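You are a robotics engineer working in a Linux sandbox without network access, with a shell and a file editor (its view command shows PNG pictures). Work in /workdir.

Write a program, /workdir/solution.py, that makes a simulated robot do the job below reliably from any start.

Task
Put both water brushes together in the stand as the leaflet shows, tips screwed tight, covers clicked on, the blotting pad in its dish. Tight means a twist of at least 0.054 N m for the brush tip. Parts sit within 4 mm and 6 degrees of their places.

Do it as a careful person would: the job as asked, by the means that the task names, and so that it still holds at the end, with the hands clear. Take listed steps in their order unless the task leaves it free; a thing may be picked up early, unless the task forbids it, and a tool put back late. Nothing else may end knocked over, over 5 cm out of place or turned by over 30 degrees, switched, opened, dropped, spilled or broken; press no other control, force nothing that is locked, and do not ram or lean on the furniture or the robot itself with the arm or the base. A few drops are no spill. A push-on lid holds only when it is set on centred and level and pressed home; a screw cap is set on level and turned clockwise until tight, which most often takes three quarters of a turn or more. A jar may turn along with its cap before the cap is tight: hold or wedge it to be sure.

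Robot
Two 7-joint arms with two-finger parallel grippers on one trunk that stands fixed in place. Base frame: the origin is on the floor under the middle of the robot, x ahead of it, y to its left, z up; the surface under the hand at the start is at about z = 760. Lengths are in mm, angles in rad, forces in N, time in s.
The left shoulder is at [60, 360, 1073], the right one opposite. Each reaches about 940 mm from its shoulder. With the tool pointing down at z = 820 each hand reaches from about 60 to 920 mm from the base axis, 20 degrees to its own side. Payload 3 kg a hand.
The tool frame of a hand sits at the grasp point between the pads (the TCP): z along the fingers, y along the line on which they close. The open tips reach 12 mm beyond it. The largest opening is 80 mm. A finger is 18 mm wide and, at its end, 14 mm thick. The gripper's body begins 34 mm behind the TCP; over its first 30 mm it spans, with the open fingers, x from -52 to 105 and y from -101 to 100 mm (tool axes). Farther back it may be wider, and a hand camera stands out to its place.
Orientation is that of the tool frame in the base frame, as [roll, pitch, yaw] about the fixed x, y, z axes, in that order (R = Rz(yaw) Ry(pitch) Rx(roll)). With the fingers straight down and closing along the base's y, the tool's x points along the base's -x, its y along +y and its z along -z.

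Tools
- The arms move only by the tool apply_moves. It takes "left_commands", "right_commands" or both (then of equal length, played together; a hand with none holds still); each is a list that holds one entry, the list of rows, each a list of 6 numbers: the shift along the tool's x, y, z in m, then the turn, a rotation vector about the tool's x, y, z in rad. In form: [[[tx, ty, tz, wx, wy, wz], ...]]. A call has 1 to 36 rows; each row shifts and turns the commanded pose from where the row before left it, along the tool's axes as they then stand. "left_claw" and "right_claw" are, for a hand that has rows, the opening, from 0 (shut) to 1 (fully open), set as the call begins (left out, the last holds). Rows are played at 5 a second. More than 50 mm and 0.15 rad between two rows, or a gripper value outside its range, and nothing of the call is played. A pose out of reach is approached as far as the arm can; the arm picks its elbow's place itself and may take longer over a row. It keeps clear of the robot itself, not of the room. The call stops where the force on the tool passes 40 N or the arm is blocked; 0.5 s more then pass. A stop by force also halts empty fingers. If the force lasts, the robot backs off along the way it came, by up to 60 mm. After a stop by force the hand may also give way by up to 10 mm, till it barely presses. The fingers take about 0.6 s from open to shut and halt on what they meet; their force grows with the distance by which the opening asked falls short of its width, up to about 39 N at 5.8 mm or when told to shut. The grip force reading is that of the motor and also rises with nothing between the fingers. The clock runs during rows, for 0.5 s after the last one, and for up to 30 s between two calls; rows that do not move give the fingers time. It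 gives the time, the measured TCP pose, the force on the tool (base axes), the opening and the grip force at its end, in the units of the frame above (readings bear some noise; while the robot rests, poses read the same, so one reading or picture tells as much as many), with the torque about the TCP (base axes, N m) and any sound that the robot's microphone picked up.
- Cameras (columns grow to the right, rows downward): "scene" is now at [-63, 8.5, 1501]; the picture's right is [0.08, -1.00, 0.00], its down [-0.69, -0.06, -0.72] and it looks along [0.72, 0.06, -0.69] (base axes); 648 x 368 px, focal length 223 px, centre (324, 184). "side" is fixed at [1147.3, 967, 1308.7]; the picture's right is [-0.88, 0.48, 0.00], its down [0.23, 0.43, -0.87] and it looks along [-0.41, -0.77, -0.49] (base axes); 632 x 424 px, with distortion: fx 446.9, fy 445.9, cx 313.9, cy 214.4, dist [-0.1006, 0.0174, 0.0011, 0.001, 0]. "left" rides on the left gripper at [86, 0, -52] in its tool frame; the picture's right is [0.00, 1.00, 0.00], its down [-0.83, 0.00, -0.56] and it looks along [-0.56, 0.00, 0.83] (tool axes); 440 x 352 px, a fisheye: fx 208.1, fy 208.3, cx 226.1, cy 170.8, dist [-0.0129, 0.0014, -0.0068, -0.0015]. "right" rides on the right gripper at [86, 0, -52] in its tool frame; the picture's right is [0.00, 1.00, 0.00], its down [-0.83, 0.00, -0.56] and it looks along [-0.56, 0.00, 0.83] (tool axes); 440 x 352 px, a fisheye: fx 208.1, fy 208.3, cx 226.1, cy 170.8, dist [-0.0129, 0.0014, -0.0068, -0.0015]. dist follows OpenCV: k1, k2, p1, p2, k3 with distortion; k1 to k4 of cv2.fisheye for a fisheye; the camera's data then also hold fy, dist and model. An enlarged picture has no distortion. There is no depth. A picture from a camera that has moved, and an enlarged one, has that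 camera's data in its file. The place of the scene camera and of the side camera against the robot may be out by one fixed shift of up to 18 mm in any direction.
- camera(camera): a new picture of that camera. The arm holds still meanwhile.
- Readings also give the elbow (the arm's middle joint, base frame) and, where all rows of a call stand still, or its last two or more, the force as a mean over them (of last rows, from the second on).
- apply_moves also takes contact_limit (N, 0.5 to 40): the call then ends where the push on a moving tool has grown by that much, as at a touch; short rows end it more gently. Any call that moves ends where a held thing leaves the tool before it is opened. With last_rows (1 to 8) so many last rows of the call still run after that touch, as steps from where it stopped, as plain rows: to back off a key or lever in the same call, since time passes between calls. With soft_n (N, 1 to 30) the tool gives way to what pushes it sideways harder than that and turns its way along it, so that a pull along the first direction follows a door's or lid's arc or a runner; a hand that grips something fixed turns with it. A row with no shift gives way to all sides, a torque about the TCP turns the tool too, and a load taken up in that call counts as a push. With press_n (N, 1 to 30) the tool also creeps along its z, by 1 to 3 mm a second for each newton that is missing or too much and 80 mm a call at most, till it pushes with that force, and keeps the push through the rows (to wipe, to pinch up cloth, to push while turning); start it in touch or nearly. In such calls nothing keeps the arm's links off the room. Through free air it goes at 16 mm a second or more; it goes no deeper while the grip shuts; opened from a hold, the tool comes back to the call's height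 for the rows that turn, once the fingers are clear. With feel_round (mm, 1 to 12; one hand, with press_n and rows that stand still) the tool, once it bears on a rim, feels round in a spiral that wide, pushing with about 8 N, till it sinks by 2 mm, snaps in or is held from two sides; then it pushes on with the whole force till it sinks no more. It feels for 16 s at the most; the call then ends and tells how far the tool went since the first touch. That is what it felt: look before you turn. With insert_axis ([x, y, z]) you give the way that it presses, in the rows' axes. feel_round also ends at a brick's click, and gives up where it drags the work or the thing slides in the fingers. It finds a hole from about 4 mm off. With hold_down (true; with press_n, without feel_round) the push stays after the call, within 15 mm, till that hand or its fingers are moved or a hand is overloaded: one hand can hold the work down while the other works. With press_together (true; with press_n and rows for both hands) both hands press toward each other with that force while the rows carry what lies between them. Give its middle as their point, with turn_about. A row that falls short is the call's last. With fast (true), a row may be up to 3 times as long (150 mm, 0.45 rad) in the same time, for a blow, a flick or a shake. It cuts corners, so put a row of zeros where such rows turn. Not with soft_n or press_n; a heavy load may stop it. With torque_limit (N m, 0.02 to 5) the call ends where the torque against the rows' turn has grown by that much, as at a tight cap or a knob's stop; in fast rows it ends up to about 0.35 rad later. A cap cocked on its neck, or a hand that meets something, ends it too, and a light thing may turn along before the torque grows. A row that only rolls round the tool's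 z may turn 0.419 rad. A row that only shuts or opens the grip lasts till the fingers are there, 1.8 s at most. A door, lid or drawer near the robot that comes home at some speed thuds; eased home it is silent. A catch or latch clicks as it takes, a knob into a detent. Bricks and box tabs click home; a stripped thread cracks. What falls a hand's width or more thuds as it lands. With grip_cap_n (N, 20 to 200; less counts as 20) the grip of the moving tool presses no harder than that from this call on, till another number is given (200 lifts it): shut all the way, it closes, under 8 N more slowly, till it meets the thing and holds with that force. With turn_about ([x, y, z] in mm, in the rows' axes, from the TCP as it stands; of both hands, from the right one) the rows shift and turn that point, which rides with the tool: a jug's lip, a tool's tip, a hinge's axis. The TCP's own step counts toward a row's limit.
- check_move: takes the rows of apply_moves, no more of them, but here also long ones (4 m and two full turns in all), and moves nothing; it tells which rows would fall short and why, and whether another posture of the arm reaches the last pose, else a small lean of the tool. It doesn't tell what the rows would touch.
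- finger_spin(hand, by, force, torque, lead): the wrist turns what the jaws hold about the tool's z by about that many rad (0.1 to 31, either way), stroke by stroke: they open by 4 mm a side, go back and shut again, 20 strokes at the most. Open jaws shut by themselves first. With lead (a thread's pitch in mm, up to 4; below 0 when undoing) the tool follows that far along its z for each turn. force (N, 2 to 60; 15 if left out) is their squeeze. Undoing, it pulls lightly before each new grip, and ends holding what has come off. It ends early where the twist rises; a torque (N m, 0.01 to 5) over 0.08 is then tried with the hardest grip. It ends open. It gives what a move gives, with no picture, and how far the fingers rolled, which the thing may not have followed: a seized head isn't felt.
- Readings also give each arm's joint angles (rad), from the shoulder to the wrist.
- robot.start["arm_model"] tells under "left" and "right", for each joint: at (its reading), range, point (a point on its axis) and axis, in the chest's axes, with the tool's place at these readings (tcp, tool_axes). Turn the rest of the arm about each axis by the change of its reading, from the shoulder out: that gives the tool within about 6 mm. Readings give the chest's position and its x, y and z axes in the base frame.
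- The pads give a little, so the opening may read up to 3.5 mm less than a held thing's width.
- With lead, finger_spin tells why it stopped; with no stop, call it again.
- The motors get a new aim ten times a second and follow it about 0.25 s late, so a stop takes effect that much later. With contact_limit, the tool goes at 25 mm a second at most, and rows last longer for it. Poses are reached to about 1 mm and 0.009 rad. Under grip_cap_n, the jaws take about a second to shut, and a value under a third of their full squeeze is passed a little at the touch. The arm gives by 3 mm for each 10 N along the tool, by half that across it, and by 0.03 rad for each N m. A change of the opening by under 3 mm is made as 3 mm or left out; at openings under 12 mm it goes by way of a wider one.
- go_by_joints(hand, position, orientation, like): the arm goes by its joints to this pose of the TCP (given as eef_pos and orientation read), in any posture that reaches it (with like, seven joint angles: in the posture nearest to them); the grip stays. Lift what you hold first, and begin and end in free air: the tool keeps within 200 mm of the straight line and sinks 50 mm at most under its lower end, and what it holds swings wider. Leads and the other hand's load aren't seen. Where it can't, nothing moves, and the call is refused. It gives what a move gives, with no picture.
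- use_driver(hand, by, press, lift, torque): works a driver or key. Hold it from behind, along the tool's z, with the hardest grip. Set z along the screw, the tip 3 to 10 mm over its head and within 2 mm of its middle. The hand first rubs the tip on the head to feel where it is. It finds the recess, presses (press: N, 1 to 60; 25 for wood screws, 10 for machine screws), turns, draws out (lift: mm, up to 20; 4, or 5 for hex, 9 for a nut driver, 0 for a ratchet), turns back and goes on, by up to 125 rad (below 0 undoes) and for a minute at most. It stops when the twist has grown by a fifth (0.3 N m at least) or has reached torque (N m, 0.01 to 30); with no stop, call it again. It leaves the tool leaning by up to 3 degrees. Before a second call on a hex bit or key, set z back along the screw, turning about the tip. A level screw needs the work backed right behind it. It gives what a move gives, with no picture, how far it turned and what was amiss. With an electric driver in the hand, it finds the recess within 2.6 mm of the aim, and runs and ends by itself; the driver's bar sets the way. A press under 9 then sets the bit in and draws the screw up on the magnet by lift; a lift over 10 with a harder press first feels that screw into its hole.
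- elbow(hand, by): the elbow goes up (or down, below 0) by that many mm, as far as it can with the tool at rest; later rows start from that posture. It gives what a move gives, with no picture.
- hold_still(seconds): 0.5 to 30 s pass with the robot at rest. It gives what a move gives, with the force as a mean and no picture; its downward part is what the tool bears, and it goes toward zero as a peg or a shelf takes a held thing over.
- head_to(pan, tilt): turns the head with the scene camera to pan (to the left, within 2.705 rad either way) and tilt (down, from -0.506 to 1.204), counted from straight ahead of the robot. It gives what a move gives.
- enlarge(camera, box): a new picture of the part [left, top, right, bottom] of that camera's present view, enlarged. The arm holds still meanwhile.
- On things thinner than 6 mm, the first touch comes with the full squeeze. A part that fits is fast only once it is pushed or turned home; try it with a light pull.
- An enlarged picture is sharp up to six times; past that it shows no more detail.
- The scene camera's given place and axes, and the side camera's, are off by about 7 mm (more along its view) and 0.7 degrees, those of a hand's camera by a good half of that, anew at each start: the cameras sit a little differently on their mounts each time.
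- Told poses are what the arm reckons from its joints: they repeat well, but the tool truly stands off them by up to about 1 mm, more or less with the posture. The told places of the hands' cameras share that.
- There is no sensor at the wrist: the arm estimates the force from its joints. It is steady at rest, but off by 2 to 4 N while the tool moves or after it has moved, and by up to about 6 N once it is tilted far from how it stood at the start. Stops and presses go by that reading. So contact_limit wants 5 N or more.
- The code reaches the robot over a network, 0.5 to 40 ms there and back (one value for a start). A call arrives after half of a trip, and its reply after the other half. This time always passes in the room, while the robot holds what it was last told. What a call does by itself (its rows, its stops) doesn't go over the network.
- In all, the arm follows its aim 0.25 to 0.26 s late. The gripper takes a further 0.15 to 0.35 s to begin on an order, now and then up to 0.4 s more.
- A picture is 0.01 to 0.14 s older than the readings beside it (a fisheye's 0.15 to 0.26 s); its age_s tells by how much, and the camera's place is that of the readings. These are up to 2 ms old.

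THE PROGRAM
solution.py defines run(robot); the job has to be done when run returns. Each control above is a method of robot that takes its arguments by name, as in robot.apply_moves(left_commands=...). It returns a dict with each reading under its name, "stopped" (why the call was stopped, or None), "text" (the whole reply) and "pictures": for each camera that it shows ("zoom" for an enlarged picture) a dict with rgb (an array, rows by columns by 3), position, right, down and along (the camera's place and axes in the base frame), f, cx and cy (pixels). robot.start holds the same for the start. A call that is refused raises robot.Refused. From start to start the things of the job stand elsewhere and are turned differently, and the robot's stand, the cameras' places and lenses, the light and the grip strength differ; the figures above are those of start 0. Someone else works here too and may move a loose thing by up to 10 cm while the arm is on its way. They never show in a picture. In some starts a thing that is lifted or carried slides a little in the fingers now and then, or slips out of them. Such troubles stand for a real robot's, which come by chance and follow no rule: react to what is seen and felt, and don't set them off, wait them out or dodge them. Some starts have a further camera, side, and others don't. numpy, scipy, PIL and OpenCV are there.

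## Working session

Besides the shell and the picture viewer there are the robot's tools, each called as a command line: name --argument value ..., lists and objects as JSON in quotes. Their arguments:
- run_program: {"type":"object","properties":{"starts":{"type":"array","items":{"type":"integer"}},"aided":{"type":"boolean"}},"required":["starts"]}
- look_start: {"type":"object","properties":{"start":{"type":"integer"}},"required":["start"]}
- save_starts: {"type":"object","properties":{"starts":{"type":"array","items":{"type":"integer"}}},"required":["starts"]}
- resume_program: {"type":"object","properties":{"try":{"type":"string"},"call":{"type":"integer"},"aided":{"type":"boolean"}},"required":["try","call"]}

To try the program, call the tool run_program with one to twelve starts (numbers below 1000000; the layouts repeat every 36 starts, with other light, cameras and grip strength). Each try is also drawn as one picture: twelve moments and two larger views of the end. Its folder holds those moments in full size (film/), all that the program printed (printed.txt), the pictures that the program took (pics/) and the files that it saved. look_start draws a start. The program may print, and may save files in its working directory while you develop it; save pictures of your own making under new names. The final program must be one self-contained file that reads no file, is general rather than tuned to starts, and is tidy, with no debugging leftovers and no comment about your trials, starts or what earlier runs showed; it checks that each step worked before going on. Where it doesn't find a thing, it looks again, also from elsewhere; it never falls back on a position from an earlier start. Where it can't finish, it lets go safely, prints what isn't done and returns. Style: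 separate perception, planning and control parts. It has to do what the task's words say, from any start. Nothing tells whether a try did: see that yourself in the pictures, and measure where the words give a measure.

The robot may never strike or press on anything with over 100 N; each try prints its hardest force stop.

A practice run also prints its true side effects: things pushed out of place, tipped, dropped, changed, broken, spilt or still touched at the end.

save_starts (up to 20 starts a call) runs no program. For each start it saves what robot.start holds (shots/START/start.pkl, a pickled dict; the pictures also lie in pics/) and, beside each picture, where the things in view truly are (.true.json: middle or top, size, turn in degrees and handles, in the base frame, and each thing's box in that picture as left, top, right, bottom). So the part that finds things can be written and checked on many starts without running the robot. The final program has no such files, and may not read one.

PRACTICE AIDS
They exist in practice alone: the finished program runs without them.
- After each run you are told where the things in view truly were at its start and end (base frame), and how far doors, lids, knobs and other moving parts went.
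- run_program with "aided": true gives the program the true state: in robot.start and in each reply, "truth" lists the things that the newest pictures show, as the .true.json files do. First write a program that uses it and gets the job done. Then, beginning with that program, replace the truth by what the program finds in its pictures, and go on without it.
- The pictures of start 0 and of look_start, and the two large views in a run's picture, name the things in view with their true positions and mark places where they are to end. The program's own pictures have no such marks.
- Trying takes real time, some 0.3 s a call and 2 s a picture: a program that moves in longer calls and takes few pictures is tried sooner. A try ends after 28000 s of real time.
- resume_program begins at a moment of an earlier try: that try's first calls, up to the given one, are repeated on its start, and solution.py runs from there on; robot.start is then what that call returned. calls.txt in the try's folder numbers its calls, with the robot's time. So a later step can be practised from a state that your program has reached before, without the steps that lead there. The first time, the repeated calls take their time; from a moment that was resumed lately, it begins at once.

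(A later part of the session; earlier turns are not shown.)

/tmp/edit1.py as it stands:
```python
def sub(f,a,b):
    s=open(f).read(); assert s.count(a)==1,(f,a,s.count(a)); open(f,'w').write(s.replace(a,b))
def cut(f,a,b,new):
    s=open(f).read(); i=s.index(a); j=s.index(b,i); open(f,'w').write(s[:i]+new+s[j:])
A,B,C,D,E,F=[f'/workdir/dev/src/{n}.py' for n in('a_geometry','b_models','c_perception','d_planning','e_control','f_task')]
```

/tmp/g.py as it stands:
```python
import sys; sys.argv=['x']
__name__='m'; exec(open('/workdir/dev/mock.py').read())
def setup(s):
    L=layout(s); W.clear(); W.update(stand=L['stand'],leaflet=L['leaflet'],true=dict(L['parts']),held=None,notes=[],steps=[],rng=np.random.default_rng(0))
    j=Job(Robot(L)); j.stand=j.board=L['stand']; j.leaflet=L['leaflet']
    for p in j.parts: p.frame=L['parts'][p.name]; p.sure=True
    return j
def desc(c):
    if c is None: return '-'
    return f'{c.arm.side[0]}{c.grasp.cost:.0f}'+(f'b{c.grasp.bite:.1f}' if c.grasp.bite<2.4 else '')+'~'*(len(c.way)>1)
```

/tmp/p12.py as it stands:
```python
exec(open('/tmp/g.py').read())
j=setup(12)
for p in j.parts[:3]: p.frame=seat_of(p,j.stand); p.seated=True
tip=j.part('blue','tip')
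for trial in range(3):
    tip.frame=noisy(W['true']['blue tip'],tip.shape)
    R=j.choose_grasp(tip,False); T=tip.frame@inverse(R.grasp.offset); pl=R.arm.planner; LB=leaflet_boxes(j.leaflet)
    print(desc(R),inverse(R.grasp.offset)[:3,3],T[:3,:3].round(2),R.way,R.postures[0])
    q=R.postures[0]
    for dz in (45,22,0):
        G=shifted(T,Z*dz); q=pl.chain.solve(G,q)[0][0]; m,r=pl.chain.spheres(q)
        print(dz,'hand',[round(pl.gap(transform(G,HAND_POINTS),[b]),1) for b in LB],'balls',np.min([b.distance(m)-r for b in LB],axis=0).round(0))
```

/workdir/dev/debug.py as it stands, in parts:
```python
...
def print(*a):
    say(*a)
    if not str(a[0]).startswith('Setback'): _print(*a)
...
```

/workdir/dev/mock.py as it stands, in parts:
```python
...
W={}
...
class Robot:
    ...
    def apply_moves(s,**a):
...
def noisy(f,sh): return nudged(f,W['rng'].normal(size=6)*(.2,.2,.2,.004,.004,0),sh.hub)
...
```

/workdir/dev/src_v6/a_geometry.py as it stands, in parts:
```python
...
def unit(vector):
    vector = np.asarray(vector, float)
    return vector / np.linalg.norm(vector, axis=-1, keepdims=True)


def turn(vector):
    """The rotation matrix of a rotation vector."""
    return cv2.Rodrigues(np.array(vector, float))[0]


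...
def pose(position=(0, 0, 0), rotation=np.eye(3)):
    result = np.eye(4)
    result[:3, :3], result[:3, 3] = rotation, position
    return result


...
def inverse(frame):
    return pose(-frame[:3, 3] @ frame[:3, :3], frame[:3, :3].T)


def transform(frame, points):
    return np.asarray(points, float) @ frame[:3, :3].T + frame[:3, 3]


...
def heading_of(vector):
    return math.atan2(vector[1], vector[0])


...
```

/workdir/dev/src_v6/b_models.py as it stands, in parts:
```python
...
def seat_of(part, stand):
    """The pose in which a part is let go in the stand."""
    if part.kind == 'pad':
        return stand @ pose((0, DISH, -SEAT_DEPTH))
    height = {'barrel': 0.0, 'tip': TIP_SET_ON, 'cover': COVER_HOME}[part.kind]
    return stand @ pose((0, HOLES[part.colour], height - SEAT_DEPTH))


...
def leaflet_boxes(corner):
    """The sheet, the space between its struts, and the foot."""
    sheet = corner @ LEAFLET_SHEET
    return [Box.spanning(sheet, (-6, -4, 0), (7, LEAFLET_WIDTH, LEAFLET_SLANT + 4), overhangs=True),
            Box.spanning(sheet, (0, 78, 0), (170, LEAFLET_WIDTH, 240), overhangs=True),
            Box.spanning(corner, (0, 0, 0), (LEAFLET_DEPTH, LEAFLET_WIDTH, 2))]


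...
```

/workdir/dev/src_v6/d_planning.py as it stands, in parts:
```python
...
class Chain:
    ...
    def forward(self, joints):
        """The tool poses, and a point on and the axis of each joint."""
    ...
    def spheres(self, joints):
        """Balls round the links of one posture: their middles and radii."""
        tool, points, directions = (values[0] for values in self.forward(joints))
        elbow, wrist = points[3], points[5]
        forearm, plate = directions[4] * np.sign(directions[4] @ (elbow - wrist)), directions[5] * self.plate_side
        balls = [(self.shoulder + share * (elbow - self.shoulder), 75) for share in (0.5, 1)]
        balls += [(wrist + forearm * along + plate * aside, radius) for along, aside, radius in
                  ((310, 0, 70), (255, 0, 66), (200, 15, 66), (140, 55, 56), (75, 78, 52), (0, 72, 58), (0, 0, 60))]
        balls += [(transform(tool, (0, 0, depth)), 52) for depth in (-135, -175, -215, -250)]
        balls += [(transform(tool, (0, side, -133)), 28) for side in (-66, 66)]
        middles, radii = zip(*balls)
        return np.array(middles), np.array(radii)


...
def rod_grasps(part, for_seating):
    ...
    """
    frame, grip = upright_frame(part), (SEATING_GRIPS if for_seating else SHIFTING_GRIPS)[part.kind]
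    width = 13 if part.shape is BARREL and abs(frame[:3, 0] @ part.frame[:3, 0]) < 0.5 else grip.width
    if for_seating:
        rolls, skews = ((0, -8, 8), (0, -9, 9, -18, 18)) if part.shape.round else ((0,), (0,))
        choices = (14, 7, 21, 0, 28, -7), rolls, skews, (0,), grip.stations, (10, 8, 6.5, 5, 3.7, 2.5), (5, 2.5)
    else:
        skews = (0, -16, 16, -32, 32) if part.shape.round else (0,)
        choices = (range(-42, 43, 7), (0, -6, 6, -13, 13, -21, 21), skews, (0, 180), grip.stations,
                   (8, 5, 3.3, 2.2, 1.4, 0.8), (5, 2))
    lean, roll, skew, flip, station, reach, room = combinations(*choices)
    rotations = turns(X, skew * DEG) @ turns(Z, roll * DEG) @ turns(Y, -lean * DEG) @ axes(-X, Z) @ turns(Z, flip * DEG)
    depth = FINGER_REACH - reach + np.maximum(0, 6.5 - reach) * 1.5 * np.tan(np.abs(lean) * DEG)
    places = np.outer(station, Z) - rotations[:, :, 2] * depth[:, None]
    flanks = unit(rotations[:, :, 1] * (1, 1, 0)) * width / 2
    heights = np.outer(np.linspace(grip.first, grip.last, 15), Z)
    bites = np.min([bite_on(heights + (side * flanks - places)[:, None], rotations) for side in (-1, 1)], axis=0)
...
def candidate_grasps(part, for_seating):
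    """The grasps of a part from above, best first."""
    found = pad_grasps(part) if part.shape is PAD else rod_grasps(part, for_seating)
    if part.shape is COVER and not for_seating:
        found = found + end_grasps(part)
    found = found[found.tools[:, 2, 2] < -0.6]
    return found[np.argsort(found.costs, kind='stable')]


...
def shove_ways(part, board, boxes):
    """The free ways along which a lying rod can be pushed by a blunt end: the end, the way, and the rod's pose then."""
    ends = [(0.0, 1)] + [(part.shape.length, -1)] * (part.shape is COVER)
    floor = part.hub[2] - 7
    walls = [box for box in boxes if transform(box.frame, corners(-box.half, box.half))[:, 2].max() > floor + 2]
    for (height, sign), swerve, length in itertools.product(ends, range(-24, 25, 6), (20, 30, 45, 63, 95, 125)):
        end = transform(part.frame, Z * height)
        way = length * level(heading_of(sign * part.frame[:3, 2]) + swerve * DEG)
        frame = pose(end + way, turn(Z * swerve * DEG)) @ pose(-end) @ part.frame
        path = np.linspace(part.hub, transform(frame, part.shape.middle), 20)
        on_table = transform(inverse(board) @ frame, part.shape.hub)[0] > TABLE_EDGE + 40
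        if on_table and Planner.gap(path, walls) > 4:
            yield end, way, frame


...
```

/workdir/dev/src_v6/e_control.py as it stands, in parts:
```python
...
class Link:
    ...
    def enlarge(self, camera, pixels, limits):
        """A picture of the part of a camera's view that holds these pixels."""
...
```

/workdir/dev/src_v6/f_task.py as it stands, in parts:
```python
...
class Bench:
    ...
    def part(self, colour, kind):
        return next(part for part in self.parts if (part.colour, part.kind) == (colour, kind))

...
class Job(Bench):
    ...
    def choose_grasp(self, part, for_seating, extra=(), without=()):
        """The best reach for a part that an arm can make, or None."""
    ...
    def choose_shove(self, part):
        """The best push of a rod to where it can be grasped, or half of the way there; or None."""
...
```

```bash
cd /workdir; cat > solution.py <<'E'
import numpy as np, cv2
from scipy.spatial.transform import Rotation
def shot(robot,cam,P,half,name):
    p=robot.camera(camera=cam)['pictures'][cam]
    d=np.array(P)-p['position']; x,y,z=d@p['right'],d@p['down'],d@p['along']
    if cam=='right':
        r=np.hypot(x,y); a=np.arctan2(r,z); u,v=p['cx']+p['f']*a*x/r,p['cy']+p['f']*a*y/r
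    else: u,v=p['cx']+p['f']*x/z,p['cy']+p['f']*y/z
    h,w=p['rgb'].shape[:2]; u=np.clip(u,half,w-half); v=np.clip(v,half,h-half)
    r=robot.enlarge(camera=cam,box=[int(u-half),int(v-half),int(u+half),int(v+half)])
    cv2.imwrite(name+'.png',r['pictures']['zoom']['rgb'][...,::-1])
    print(name,[(t.get('centre'),t.get('yaw')) for t in r.get('truth',[]) if 'leaflet' in t['name']])
def run(robot):
    R=Rotation.from_euler('xyz',robot.start['left_orientation']).as_matrix()
    for k in range(4):
        shot(robot,'side',(800,270,1000),60,f'side{k}')
        shot(robot,'scene',(700,600,850),40,f'scene{k}')
        shot(robot,'right',(800,270,1000),50,f'right{k}')
        if k<3:
            r=robot.apply_moves(left_commands=[[[*(R.T@[0,0,-0.003]).tolist(),0,0,0]]*5+[[0]*6]*2])
            print(r['left_eef_pos'],r['left_joint angles'],r['left_wrist_force'])
    raise SystemError('diagnostic only')
E
```

```text
(no output)
```

resume_program --try "035_start48" --call 394 --aided true

```text
start 48: the program crashed; ended at 504 s after 27 calls; force stops 0; side effects: none; picture: runs/037_start48/film.png
truly, at the start (base frame, mm): blotting pad middle [653.0, -65.0, 776.0], turned -16.0 degrees; brush barrel middle [790.0, 130.0, 780.0], turned 180.0 degrees; brush barrel middle [790.0, -170.0, 780.0], turned 0.0 degrees; brush tip middle [859.0, 232.0, 766.0], turned 3.0 degrees; brush cover middle [707.0, 47.0, 773.0], turned -106.0 degrees; brush tip middle [658.0, 62.0, 771.0], turned 113.0 degrees; brush cover middle [729.0, -290.0, 768.0], turned -37.0 degrees; brush stand middle [780.0, -23.0, 783.0], turned -90.0 degrees; project board middle [750.0, -20.0, 770.0], turned -90.0 degrees; water brush leaflet middle [758.0, 475.0, 893.0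], turned -88.0 degrees
truly, at the end (base frame, mm): blotting pad middle [780.0, -74.0, 785.0], turned 0.0 degrees; brush barrel middle [780.0, 30.0, 821.0], turned 90.0 degrees; brush barrel middle [780.0, -20.0, 821.0], turned 90.0 degrees; brush tip middle [859.0, 232.0, 766.0], turned 3.0 degrees; brush cover middle [707.0, 47.0, 773.0], turned -106.0 degrees; brush tip middle [658.0, 62.0, 771.0], turned 113.0 degrees; brush cover middle [729.0, -290.0, 768.0], turned -37.0 degrees; pen cap middle [936.0, 196.0, 771.0], turned -105.0 degrees; pen cap middle [953.0, 204.0, 771.0], turned 72.0 degrees; blue card middle [935.0, 335.0, 760.0], its own corners [[876.0, 372.0, 760.0], [881.0, 290.0, 760.0], [994.0, 298.0, 760.0], [989.0, 380.0, 760.0]], 100% lying open; pen cap middle [960.0, 175.0, 771.0], turned -95.0 degrees; pen cap middle [956.0, 161.0, 771.0], turned 74.0 degrees; pen cap middle [946.0, 150.0, 771.0], turned -103.0 degrees; harbour brush pen middle [988.0, 180.0, 770.0], turned -105.0 degrees; lagoon brush pen middle [1006.0, 188.0, 770.0], turned 72.0 degrees; foxglove brush pen middle [1013.0, 160.0, 770.0], turned -95.0 degrees
side0 []
scene0 []
right0 []
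[857.6, 249.1, 808.6] [0.586, 1.436, -1.016, 0.805, 0.892, 1.169, 1.78] [-0.5, -3.6, 1.6]
side1 []
scene1 []
right1 []
[857.7, 249.3, 793.7] [0.572, 1.461, -1.004, 0.78, 0.89, 1.157, 1.792] [-0.2, -0.4, 2.6]
side2 []
scene2 []
right2 []
[857.7, 250.0, 778.7] [0.555, 1.487, -0.991, 0.75, 0.888, 1.143, 1.803] [0.2, -1.5, 1.3]
side3 []
scene3 []
right3 []
Traceback (most recent call last):
  File "solution.py", line 22, in run
    raise SystemError('diagnostic only')
SystemError: diagnostic only
```

```bash
cd /workdir; cp /tmp/solution_035.py solution.py; cd runs/037_start48; python3 -c "
import cv2,numpy as np
rows=[]
for c in ('side','right','scene'):
    ims=[cv2.imread(f'{c}{k}.png') for k in range(4)]
    g=[cv2.cvtColor(i,6).astype('f4') for i in ims]
    if c=='scene': print([cv2.phaseCorrelate(g[0],x)[0] for x in g[1:]], ims[0].shape)
    rows.append(np.hstack([cv2.resize(ims[k],(420,420)) for k in (0,2,3)]))
cv2.imwrite('/tmp/m.png',np.vstack(rows[:2]))"
```

```text
[(-0.02965828281259064, 0.5811549886321927), (-0.8007724788511723, 0.5160337704191704), (-5.454035090296486, 0.3924456546645274)] (368, 648, 3)
```

View /tmp/m.png

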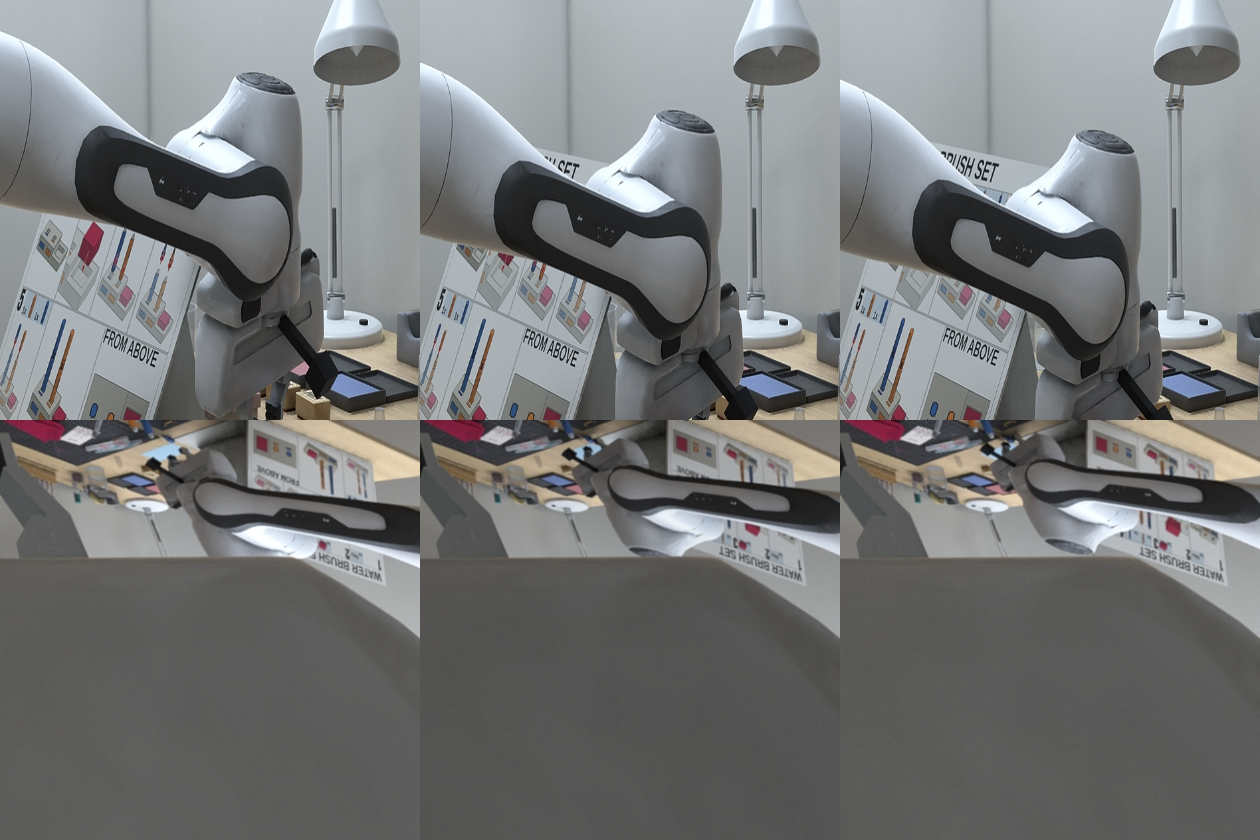

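```bash
cd /workdir; cat > /tmp/e.py <<'E'
exec(open('/tmp/edit1.py').read())
sub(D,"""        balls += [(transform(tool, (0, side, -133)), 28) for side in (-66, 66)]
""","""        balls += [((wrist + transform(tool, (0, 0, depth))) / 2, 56) for depth in (-185, -235)]
        balls += [(transform(tool, (0, side, -133)), 28) for side in (-66, 66)]
""")
sub(D,"choices = (range(-42, 43, 7), (0, -6, 6, -13, 13, -21, 21)","choices = (range(-56, 57, 7), (0, -6, 6, -13, 13, -21, 21)")
sub(D,"found = found[found.tools[:, 2, 2] < -0.6]","found = found[found.tools[:, 2, 2] < -0.5]")
sub(D,"(20, 30, 45, 63, 95, 125)","(12, 20, 30, 45, 63, 95, 125)")
sub(D,"TABLE_EDGE + 40","TABLE_EDGE + 34")
E
python3 /tmp/e.py; cat > /tmp/p21.py <<'E'
exec(open('/tmp/g.py').read())
j=setup(21)
for p in j.parts[:3]: p.frame=seat_of(p,j.stand); p.seated=True
tip=j.part('blue','tip'); f0=W['true']['blue tip']; m0=transform(f0,tip.shape.middle); print(m0,heading_of(f0[:3,2])/DEG)
for mid,hd in (((594.7,265.9),-177),((561.9,257.6),-174),((555,259),-178),((545.8,258.8),180),((536,258),180),((526,258),-175)):
    f=pose((*mid,m0[2]),turn(Z*(hd*DEG-heading_of(f0[:3,2]))))@pose(-m0)@f0
    tip.frame=noisy(f,tip.shape); t=time.process_time()
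    R=j.choose_grasp(tip,False); S=j.choose_shove(tip) if R is None or R.cost>14 else None
    print(mid,desc(R),R and (round(R.cost,1),inverse(R.grasp.offset)[:3,2].round(2),len(R.way)),'shove',S and (round(S.cost,1),S.push.round()),round(time.process_time()-t))
E
export OMP_NUM_THREADS=1 OPENBLAS_NUM_THREADS=1; python3 /tmp/p21.py & python3 /tmp/p12.py; wait
```

```text
l8b2.2 [ 9.75  1.   15.28] [[ 0.27 -0.96  0.1 ]
 [-0.95 -0.24  0.21]
 [-0.18 -0.15 -0.97]] [array([ 0.,  0., 45.])] [ 0.6   1.44 -1.06  0.79  0.89  1.2   1.81]
45 hand [np.float64(23.3), np.float64(40.0), np.float64(40.0)] balls [471. 342. 290. 242. 193. 164. 132.  82.  22.  15.   9.  14.  29.   5.  15.  75.  34.]
22 hand [np.float64(27.2), np.float64(40.0), np.float64(40.0)] balls [466. 333. 280. 232. 183. 154. 124.  77.  14.  23.  15.  14.  22.   4.  11.  86.  35.]
0 hand [np.float64(30.8), np.float64(40.0), np.float64(40.0)] balls [462. 324. 270. 221. 172. 144. 116.  73.   6.  32.  21.  17.  21.   3.   8.  89.  37.]
l8b2.2 [ 9.74  1.01 15.28] [[ 0.26 -0.96  0.1 ]
 [-0.95 -0.24  0.21]
 [-0.18 -0.15 -0.97]] [array([ 0.,  0., 45.])] [ 0.61  1.44 -1.06  0.79  0.89  1.2   1.8 ]
45 hand [np.float64(22.4), np.float64(40.0), np.float64(40.0)] balls [471. 343. 291. 243. 194. 164. 132.  82.  22.  15.   9.  14.  29.   5.  15.  75.  33.]
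22 hand [np.float64(26.2), np.float64(40.0), np.float64(40.0)] balls [467. 334. 281. 232. 184. 155. 125.  77.  14.  23.  14.  14.  22.   3.  10.  86.  34.]
0 hand [np.float64(29.9), np.float64(40.0), np.float64(40.0)] balls [462. 325. 270. 222. 173. 145. 117.  73.   7.  32.  20.  17.  20.   3.   8.  89.  36.]
l9b2.2 [ 9.74  1.   15.28] [[ 0.27 -0.96  0.1 ]
 [-0.95 -0.24  0.21]
 [-0.18 -0.15 -0.97]] [array([ 0.,  0., 45.])] [ 0.6   1.44 -1.06  0.79  0.89  1.2   1.81]
45 hand [np.float64(22.7), np.float64(40.0), np.float64(40.0)] balls [471. 342. 290. 242. 193. 164. 132.  81.  21.  15.   9.  13.  29.   5.  14.  75.  33.]
22 hand [np.float64(26.5), np.float64(40.0), np.float64(40.0)] balls [466. 333. 280. 232. 183. 154. 124.  77.  13.  23.  14.  14.  22.   3.  10.  86.  34.]
0 hand [np.float64(30.1), np.float64(40.0), np.float64(40.0)] balls [462. 324. 270. 221. 172. 144. 116.  73.   6.  32.  21.  17.  20.   2.   8.  89.  36.]
[595.19 267.63 765.72] -177.01773375547296
(594.7, 265.9) - None shove (np.float64(17.5), array([-31.,  -5.,   0.])) 64
(561.9, 257.6) l15~ (np.float64(17.2), array([-0.64,  0.26,  0.72]), 3) shove (np.float64(17.0), array([-30.,  -3.,   0.])) 40
(555, 259) l14~ (np.float64(16.5), array([-0.64,  0.26,  0.72]), 3) shove (np.float64(14.7), array([-30.,  -1.,   0.])) 41
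(545.8, 258.8) l25b0.7~ (np.float64(27.4), array([-0.64,  0.27,  0.72]), 3) shove (np.float64(12.8), array([-20.,  -2.,   0.])) 36
(536, 258) r9b2.3 (np.float64(9.9), array([-0.97,  0.09, -0.24]), 1) shove None 1
(526, 258) l16b1.3 (np.float64(16.1), array([-0.97,  0.21,  0.12]), 1) shove None 2
```

```bash
cd /workdir; cat > /tmp/w.py <<'E'
exec(open('/tmp/g.py').read())
j=setup(12); ch=j.arms[0].planner.chain; LB=leaflet_boxes(j.leaflet)[0]
S=transform(j.leaflet@LEAFLET_SHEET,np.array([(0,y,z) for y in np.arange(0,100,2.) for z in np.arange(0,306,2.)]))
for q in ([0.597, 1.414, -1.026, 0.819, 0.892, 1.185, 1.773],[0.586, 1.436, -1.016, 0.805, 0.892, 1.169, 1.78],[0.572, 1.461, -1.004, 0.78, 0.89, 1.157, 1.792],[0.555, 1.487, -0.991, 0.75, 0.888, 1.143, 1.803]):
    tool,P,Dr=(v[0] for v in ch.forward(np.array(q))); w=P[5]; k=np.argmin(np.linalg.norm(S-w,axis=1)); d=S[k]-w
    plate=Dr[5]*ch.plate_side; out=unit(transform(tool,(0,0,-207))-w)
    print(tool[:3,3].round(1),'dist',np.linalg.norm(d).round(1),'plate',(d@plate).round(1),'toolz',(d@tool[:3,2]).round(1),'towards j7',(d@out).round(1))
E
export OMP_NUM_THREADS=1 OPENBLAS_NUM_THREADS=1; python3 /tmp/w.py
```

```text
[857.8 248.2 822.7] dist 81.9 plate -48.8 toolz 45.1 towards j7 47.9
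[857.8 250.2 808.4] dist 75.3 plate -47.7 toolz 40.5 towards j7 42.0
[857.6 249.7 793.6] dist 70.1 plate -48.5 toolz 35.7 towards j7 36.0
[857.9 249.1 779.2] dist 64.9 plate -48.7 toolz 30.9 towards j7 29.9
```

```bash
cd /workdir; cat > /tmp/e.py <<'E'
exec(open('/tmp/edit1.py').read())
cut(D,"        balls += [(wrist + forearm * along","        balls += [(transform(tool, (0, 0, depth)), 52)","""        forearm_balls = ((310, 0, 70), (255, 0, 66), (200, 15, 66), (140, 55, 56), (75, 78, 52), (0, 72, 58),
                         (0, 0, 60), (0, -16, 56))
        balls += [(wrist + forearm * along + plate * aside, radius) for along, aside, radius in forearm_balls]
""")
sub(D,"[((wrist + transform(tool, (0, 0, depth))) / 2, 56) for depth in (-185, -235)]","[((wrist + transform(tool, (0, 0, depth))) / 2 - 10 * plate, 51) for depth in (-185, -235)]")
E
python3 /tmp/e.py; export OMP_NUM_THREADS=1 OPENBLAS_NUM_THREADS=1; (python3 dev/mock.py $(seq 0 2 35) > /tmp/m0.txt &  python3 dev/mock.py $(seq 1 2 35) > /tmp/m1.txt; wait); cat /tmp/m0.txt /tmp/m1.txt | sort -n | cut -c1-230
```

```text
0  cpu 20 sw 530 mpadL0 bbarL0 obarR0 btip*R6 btipR1 otipR2 bcov*L5 bcovR1 ocovR1 | Done.
1  cpu 54 sw 620 mpadR0 bcov>>L3[ -0. -12.] bcov*L11 bbar*L-0 bbarR2 obar*R2 obarR2 btipL1 otip*R4 otipR1 bcovR1 ocovL1 | Done.
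2  cpu 17 sw 493 mpadR0 bbarL0 obar*R6 obarL1 btipL3 otip*L6 otipL1 bcovR2 ocovR1 | Done.
3  cpu 26 sw 509 mpadL2 btip>>L11[-8. 95.] btip*L9b2.1 bbarL0 obarR0 btipR1 otipL4 bcovL1 ocovL3 | Done.
4  cpu 50 sw 597 mpadR0 btip>>L4[-19.  23.] bbarL1 obarR0 btip*R1~ btipR1 otipL1 bcovR1 ocov*R3 ocovL1 | Done.
5  cpu 19 sw 516 mpadR0 bcov*R11 bbar*L0 bbarR1 obarR0 btipL3 otipR2 bcovR1 ocovR1 | no watcher magenta pad Done.
6  cpu 19 sw 509 mpadR0 bbarL3 obarR0 btip*L10~ btipR1 otipR0 bcovL3 ocov*R2 ocovL1 | Done.
7  cpu 20 sw 475 mpadR0 bbarL0 obarR0 btip*L3 btipR1 otipR5 bcovR1 ocovR1 | Done.
8  cpu 15 sw 454 mpadR0 bbarL3 obarR0 btipL0 otipR7 bcovL1 ocovL3 | Done.
9  cpu 19 sw 454 mpadR0 bbarL1 obarR0 btipL4 otipR4 bcov*L5~ bcovR1 ocovR1 | Done.
10  cpu 16 sw 443 mpadR1 bbarL1 obarR0 btipR0 otip*R5 otipL1 bcovL2 ocovL0 | Done.
11  cpu 16 sw 466 mpadR0 bbarL0 obarR0 btip*R4 btipR1 otipR4 bcovL1 ocovR1 | Done.
12  cpu 36 sw 507 mpadR0 bbar*L-0 bbarR2 obarR0 btip*L10 btipR1 otipL0 bcovL0 ocovR1 | Done.
13  cpu 27 sw 633 mpadR0 otip>>R2[-7. 10.] otip*L12b1.4 btip*L6b2.2 bbar*L-0 bbarL2 obarR0 btipR1 otipL1 bcovR1 ocovR1 | Done.
14  cpu 15 sw 434 mpadR0 bbarL0 obarR0 btipL5 otipR1 bcovL1 ocovL1 | Done.
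15  cpu 29 sw 474 mpadR0 bcov*R3 bbarL3 obarR0 btip*L4 btipR1 otipR1 bcovL1 ocovR1 | no watcher magenta pad Done.
16  cpu 12 sw 439 mpadR3 bbarL0 obarR0 btipL1 otipL0 bcovR1 ocovR1 | Done.
17  cpu 18 sw 464 mpadL0 bbarL0 obarR0 btipL1 otipR2 bcov*L5~ bcovR1 ocovR1 | Done.
18  cpu 19 sw 536 mpadR0 bbarL1 obarR1 btipR1 otip*R6 otipL1 bcovL2 ocovL1 | Done.
19  cpu 17 sw 477 mpadR0 bbarL0 obarR0 btipL0 otip*R1 otipR1 bcovL3 ocovR1 | Done.
20  cpu 17 sw 504 mpadR0 otip*L3 bbarL3 obarR0 btipL3 otipR1 bcovL4 ocovR0 | no watcher magenta pad Done.
21  cpu 145 sw 527 mpadR0 bbarL0 obarR0 btip>>L4[-31.  -5.]~ btip>>L6[-22.  -6.]~ btip>>L7[-18.  -9.]~ btipR1 otipR0 bcov*L1 bcovR1 ocovR2 | Done.
22  cpu 13 sw 444 mpadR0 bbarL1 obarR0 btipL1 otipR0 bcovL3 ocovR1 | Done.
23  cpu 17 sw 480 mpadL0 bbarL0 obarR0 btip*L5 btipR1 otipL5 bcovL5 ocovR3 | Done.
24  cpu 24 sw 503 mpadL0 otip>>R8[-19.  -8.] ocov*L7 bbarL0 obarR0 btipR1 otipR1 bcovR1 ocovR1 | Done.
25  cpu 21 sw 538 mpadL2 otip*L6 bbarL0 obar*R7 obarL2 btipR3 otipL1 bcovR0 ocovR1 | Done.
26  cpu 17 sw 498 mpadR0 bbarL1 obarR1 btip*R4 btipL1 otipL2 bcovL2 ocovR1 | Done.
27  cpu 19 sw 477 mpad*L2~ mpadR0 bbarL0 obarR0 btipL1 otip*R3 otipR1 bcovR0 ocovR5 | Done.
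28  cpu 19 sw 492 mpadR1 btip*L7 bbarL0 obarR0 btipL1 otipR0 bcov*L7 bcovR1 ocovR2 | Done.
29  cpu 15 sw 466 mpadR0 bcov*L7 bbarL0 obarR0 btipR3 otipL2 bcovR1 ocovR2 | Done.
30  cpu 25 sw 593 mpadR0 otip*L7 bbarL2 obarR5 btipR2 otipL1 bcov*L3 bcovL1 ocov*R0 ocovL1 | Done.
31  cpu 29 sw 538 mpadR1 otip*L8b2.2 bbarL0 obarR0 btip*L4~ btipR1 otipR1 bcov*L3 bcovR1 ocovR1 | Done.
32  cpu 14 sw 381 mpadR0 bbarL1 obarR0 btipL4 otipR1 bcovL4 ocovR2 | Done.
33  cpu 22 sw 509 mpadR0 bbarL3 obarR0 btipR5 otipL0 bcov*L7 bcovR1 ocov*R6 ocovR1 | Done.
34  cpu 20 sw 527 mpadR0 bbar*L1 bbarR4 obarR0 btipL2 otipL2 bcovL0 ocovL2 | Done.
35  cpu 23 sw 530 mpadR0 bbar*L-0 bbarR2 obarR0 btipL4 otip*L7 otipR1 bcovR0 ocovR1 | Done.
```

```bash
cd /workdir; export OMP_NUM_THREADS=1 OPENBLAS_NUM_THREADS=1; (nohup sh -c 'python3 dev/mock.py -seed 101 $(seq 0 35) > /tmp/d0.txt 2>&1' >/dev/null 2>&1 &) ; (nohup sh -c 'python3 dev/mock.py -seed 102 $(seq 0 35) > /tmp/d1.txt 2>&1' >/dev/null 2>&1 &); sleep 3; sed -n 1,290p dev/src/c_perception.py
```

```text
# ======================================================================================
# Perception
# ======================================================================================

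def camera_pose(picture):
    rotation = np.column_stack([picture['right'], picture['down'], picture['along']])
    return pose(picture['position'], Rotation.from_matrix(rotation).as_matrix())


class View:
    """An undistorted picture with the place of its camera."""

    def __init__(self, picture, correction=np.eye(4), balance=None, screens=()):
        self.rgb = picture['rgb'].astype(np.float32) * (1.0 if balance is None else balance)
        self.frame = camera_pose(picture) @ correction
        self.focal, self.centre = picture['f'], np.array([picture['cx'], picture['cy']]) - 0.5
        self.size = np.array(self.rgb.shape[1::-1])
        self.screens = list(screens)

    @property
    def eye(self):
        return self.frame[:3, 3]

    def project(self, points, frame=None):
        frame = self.frame if frame is None else frame
        local = (points - frame[:3, 3]) @ frame[:3, :3]
        return self.centre + self.focal * local[..., :2] / np.maximum(local[..., 2:], 1.0)

    def rays(self, pixels):
        local = np.concatenate([(pixels - self.centre) / self.focal, np.ones_like(pixels[..., :1])], axis=-1)
        return unit(local @ self.frame[:3, :3].T)

    def shows(self, points, boxes=()):
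        """Which points lie in the picture and behind neither the hand nor one of the boxes."""
        pixels = self.project(points)
        shown = ((pixels > 2) & (pixels < self.size - 3)).all(axis=-1)
        for box in [*self.screens, *boxes]:
            shown &= ~box.hides(self.eye, points)
        return shown

    def sample(self, image, points):
        """The values of an image of this view at points in space; zero outside it."""
        pixels = self.project(points).astype(np.float32)
        if pixels.ndim == 2:
            return cv2.remap(image, pixels[None], None, cv2.INTER_LINEAR)[0]
        return cv2.remap(image, pixels, None, cv2.INTER_LINEAR)


def plane_grid(frame, low, high, step):
    """Points on a frame's xy plane; rows run along x."""
    x, y = np.meshgrid(*(np.arange(a, b + step / 2, step) for a, b in zip(low, high)), indexing='ij')
    return transform(frame, np.stack([x, y, np.zeros_like(x)], axis=-1))


def stand_pattern(step):
    """The stand's top from above: white, with dark holes and a coloured label before each."""
    points = plane_grid(np.eye(4), (-32, -46), (32, 48), step)
    x, y = points[..., 0], points[..., 1]
    pattern = np.full(points.shape, 200, np.float32)
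    for colour, middle in HOLES.items():
        pattern[(np.abs(x) < HOLE_HALF[0]) & (np.abs(y - middle) < HOLE_HALF[1])] = 90
        label = (np.abs(x + 15.8) < 3) & (np.abs(y - middle) < 10)
        pattern[label] = (45, 95, 180) if colour == 'blue' else (205, 120, 45)
    return cv2.GaussianBlur(pattern, (0, 0), 1.2 / step)


def spot_stand(view, around, reach):
    """The best match for the stand's top within reach of a pose: its score and pose."""
    step = 2.0 if reach > 100 else 1.0
    pattern = stand_pattern(step)
    best = (-1.0, around)
    for angle in np.arange(-30, 31, 3) * DEG:
        frame = around @ pose(rotation=turn(Z * angle))
        grid = plane_grid(frame, (-reach - 32, -reach - 46), (reach + 32, reach + 48), step)
        scores = cv2.matchTemplate(view.sample(view.rgb, grid), pattern, cv2.TM_CCOEFF_NORMED)
        row, column = np.unravel_index(np.nan_to_num(scores).argmax(), scores.shape)
        if scores[row, column] > best[0]:
            best = (float(scores[row, column]), frame @ pose((row * step - reach, column * step - reach, 0)))
    return best


def find_edges(image, pixels, normals, reach, falling):
    """Looks along the normals for edges; gives their places and which were found.

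    With falling, the image is a single channel that has to fall along the normal.
    """
    spacing = 0.25
    offsets = np.arange(-reach - 1, reach + 1.01, spacing)
    lines = pixels[:, None] + normals[:, None] * offsets[None, :, None]
    channels = [map_coordinates(channel, [lines[..., 1], lines[..., 0]], order=3, mode='nearest', prefilter=False)
                for channel in cv2.split(image)]
    slopes = np.gradient(channels, spacing, axis=2)
    strength = -slopes[0] if falling else np.sqrt((slopes ** 2).mean(axis=0))
    peaks = np.zeros_like(strength)
    inner = strength[:, 1:-1]
    peaks[:, 1:-1] = inner * ((inner >= strength[:, :-2]) & (inner > strength[:, 2:]))
    best = (peaks * np.exp(-0.5 * (offsets / (0.8 * reach)) ** 2)).argmax(axis=1).clip(1, len(offsets) - 2)
    before, peak, after = (strength[np.arange(len(best)), best + k] for k in (-1, 0, 1))
    fraction = np.clip(0.5 * (before - after) / np.minimum(before - 2 * peak + after, -1e-6), -1, 1)
    found = peaks[np.arange(len(best)), best] > 2.5
    return pixels + normals * (offsets[best] + spacing * fraction)[:, None], found


@dataclass
class Fit:
    """A fitted pose, with the share of its outline that lies on edges and of its area that has the right colour."""
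    frame: np.ndarray
    support: float
    correction: np.ndarray = None
    cover: float = 0.0

    @property
    def credible(self):
        return min(self.cover, self.support) > 0.3 and self.cover + self.support > 1.0


def fit_edges(views, outline, guess, spread, reaches, pivot=np.zeros(3), mount_spread=np.zeros(6), falling=False):
    """Moves a thing, and maybe the camera on its mount, until its outline lies on edges in the views.

    outline(view, frame) gives points in the thing's frame and their normals in the picture.
    The spreads say how far each of the six freedoms may be off; zero fixes it.
    """
    spreads = np.concatenate([spread, mount_spread])
    free = spreads > 0

    def unpack(values):
        steps = np.zeros(12)
        steps[free] = values * spreads[free]
        return nudged(guess, steps[:6], pivot), nudged(np.eye(4), steps[6:])

    def misses(values, matches):
        frame, correction = unpack(values)
        return np.concatenate([((view.project(transform(frame, points), view.frame @ correction) - edges)
                                * normals).sum(axis=1) for view, points, normals, edges in matches])

    images = [view.rgb.min(axis=2) if falling else view.rgb for view in views]
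    values, support = np.zeros(free.sum()), 0.0
    for reach in reaches:
        frame, correction = unpack(values)
        matches, total = [], 0
        for view, image in zip(views, images):
            points, normals = outline(view, frame)
            if len(points):
                pixels = view.project(transform(frame, points), view.frame @ correction)
                edges, found = find_edges(image, pixels, normals, reach, falling)
                matches.append((view, points[found], normals[found], edges[found]))
                total += len(points)
        if sum(len(match[1]) for match in matches) < 12:
            return Fit(guess, 0.0, np.eye(4))
        scale = max(0.5, reach / 5)

        def residuals(trial):
            relative = misses(trial, matches) / scale
            return np.concatenate([0.5 * np.sign(relative) * np.sqrt(np.log1p(relative ** 2)), trial])

        values = least_squares(residuals, values, max_nfev=25).x
        support = (np.abs(misses(values, matches)) < 1.3).sum() / total
    frame, correction = unpack(values)
    return Fit(frame, support, correction)


def fit_stand(views, guess, boxes=(), spread=(3, 3, 1, 0, 0, 0.03), reaches=(8, 5, 3, 2), **options):
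    points, outward = stand_outline()

    def outline(view, frame):
        placed = transform(frame, points)
        pixels = view.project(placed)
        along = unit(view.project(transform(frame, points + np.cross(outward, Z))) - pixels)
        normals = along[:, ::-1] * (1, -1)
        normals *= np.sign(((view.project(transform(frame, points + outward)) - pixels) * normals).sum(axis=1))[:, None]
        shown = view.shows(placed + Z * 0.5, [*boxes, stand_boxes(frame)[0]])
        return points[shown], normals[shown]

    return fit_edges(views, outline, guess, np.array(spread, float), reaches, falling=True, **options)


def calibrate(views, guess):
    """Finds the stand, and how a hand's camera truly sits, from views of it from several sides."""
    spotted = [spot_stand(view, guess, 40) for view in views]
    views = [view for view, (score, _) in zip(views, spotted) if score > 0.6]
    frames = [frame for score, frame in spotted if score > 0.6]
    if len(views) < 3:
        return Fit(guess, 0.0)
    inside = plane_grid(np.eye(4), (-20, -35), (20, 35), 10).reshape(-1, 3)
    heading = np.median([heading_of(frame[:3, 0]) for frame in frames])
    guess = pose(np.mean([frame[:3, 3] for frame in frames], axis=0), turn(Z * heading))
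    mount_spread = np.array([5, 5, 5, 0.01, 0.01, 0.01])

    def misses(values):
        frame, correction = nudged(guess, [*values[:2], 0, 0, 0, 0]), nudged(np.eye(4), values[2:] * mount_spread)
        return np.concatenate([*((view.project(transform(frame, inside), view.frame @ correction)
                                  - view.project(transform(seen, inside))).ravel() / 20
                                 for view, seen in zip(views, frames)), values[2:]])

    values = least_squares(misses, np.zeros(8)).x
    rough = nudged(np.eye(4), values[2:] * mount_spread)
    for view in views:
        view.frame = view.frame @ rough
    fit = fit_stand(views, nudged(guess, [*values[:2], 0, 0, 0, 0]), spread=(5, 5, 0.15, 0, 0, 0.05),
                    reaches=(10, 7, 5, 3, 2), mount_spread=mount_spread)
    for view in views:
        view.frame = view.frame @ fit.correction
    return Fit(fit.frame, fit.support, rough @ fit.correction)


def white_balance(views, stand):
    """The gains that make the stand's top grey."""
    patch = plane_grid(stand, (12, -42), (30, 45), 3).reshape(-1, 3)
    whites = [np.median(view.sample(view.rgb, patch[view.shows(patch)]), axis=0)
              for view in views if view.shows(patch).any()]
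    white = np.median([colour / colour.mean() for colour in whites], axis=0)
    return (1 / white).astype(np.float32)


def colour_evidence(view, colour):
    """From 1 where a pixel surely has the colour to -1 where it surely has not."""
    smooth = cv2.GaussianBlur(view.rgb, (0, 0), 0.8)
    red, green, blue = cv2.split(np.log(smooth + 4))
    reddish, yellowish = red - green, green - blue
    tests = {'orange': [(reddish - 0.25 * yellowish - 0.165) / 0.03, (yellowish - 0.35 * reddish) / 0.05],
             'blue': [(-reddish - 0.2) / 0.06, (-yellowish - 0.17) / 0.05],
             'magenta': [(reddish - 0.4) / 0.1, (0.05 - yellowish) / 0.06]}[colour]
    return np.clip(np.minimum.reduce([*tests, (smooth.max(axis=2) - 18) / 8]), -1, 1)


def paper_evidence(view):
    """1 on white paper, -1 on wood, 0 elsewhere."""
    hue, saturation, value = cv2.split(cv2.cvtColor(cv2.GaussianBlur(view.rgb, (0, 0), 1), cv2.COLOR_RGB2HSV))
    paper = (saturation < 0.14) & (value > 0.5 * np.percentile(value, 90))
    wood = (saturation > 0.24) & (hue > 15) & (hue < 55)
    return paper.astype(np.float32) - wood


def fill_hull(canvas, pixels, value=1):
    hull = cv2.convexHull(np.round(pixels * 16).astype(np.int32))
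    cv2.fillConvexPoly(canvas, hull, value, cv2.LINE_8, 4)


def nearest_last(shape, eye):
    """The pieces of a shape in the order in which they cover each other, for an eye in its frame."""
    def depth(piece):
        heights = piece[0][:, 2]
        return abs(np.clip(eye[2], heights.min(), heights.max()) - eye[2])

    return sorted(shape.pieces, key=depth, reverse=True)


def lying(shape, middle, heading):
    """The pose of a part that lies on a level surface, its middle over a point of that surface."""
    if shape is PAD:
        return pose(middle, turn(Z * heading))
    droop, height = {'barrel': (0, 6.5), 'tip': (10 * DEG, 5.7), 'cover': (0, 7.5)}[shape.name]
    rotation = axes(level(heading) * math.cos(droop) - Z * math.sin(droop), Z)
    return pose(middle + Z * height, rotation) @ pose(-shape.middle)


def evidence_without(view, colour, others, ceiling):
    """Colour evidence that is at most the ceiling where other parts of that colour are."""
    evidence = colour_evidence(view, colour)
    taken = np.zeros(evidence.shape, np.uint8)
    for other in others:
        if other.colour == colour and (transform(inverse(view.frame), other.extent(0))[:, 2] > 5).all():
            for vertices, _ in other.shape.pieces:
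                grown = vertices + 1.2 * unit(vertices - vertices.mean(axis=0))
                fill_hull(taken, view.project(transform(other.frame, grown)))
    evidence[taken > 0] = np.minimum(evidence[taken > 0], ceiling)
    return evidence


def spotting_template(shape, heading, ray, reach):
    """Weights that reward colour on a lying part and punish it beside the part, in steps of 1 mm."""
    frame = lying(shape, np.zeros(3), heading)
    inside = np.zeros((2 * reach + 1, 2 * reach + 1), np.uint8)
    for vertices, material in nearest_last(shape, transform(inverse(frame), -ray)):
        points = transform(frame, vertices)
        shadow = points[:, :2] - points[:, 2:] * ray[:2] / ray[2]
        fill_hull(inside, shadow[:, ::-1] + reach, int(material == 'colour'))
    inside = cv2.erode(inside, np.ones((2, 2), np.uint8))
    ring = cv2.dilate(inside, np.ones((9, 9), np.uint8)) - cv2.dilate(inside, np.ones((3, 3), np.uint8))
    return (inside / inside.sum() - 0.8 * ring / ring.sum()).astype(np.float32) / 1.8


def spot_part(view, part, surface, low, high, others, boxes):
    """Places on a surface where the part may lie, best first, each with a score of up to 1."""
    shape = part.shape
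    grid = plane_grid(surface, low, high, 1.0)
    evidence = view.sample(evidence_without(view, part.colour, others, -0.5) + 1, grid) - 1
    coloured = evidence > -0.5
    evidence[coloured] = np.where(view.shows(grid[coloured] + Z, boxes), evidence[coloured], -0.5)
    count, _, blobs, _ = cv2.connectedComponentsWithStats(
```

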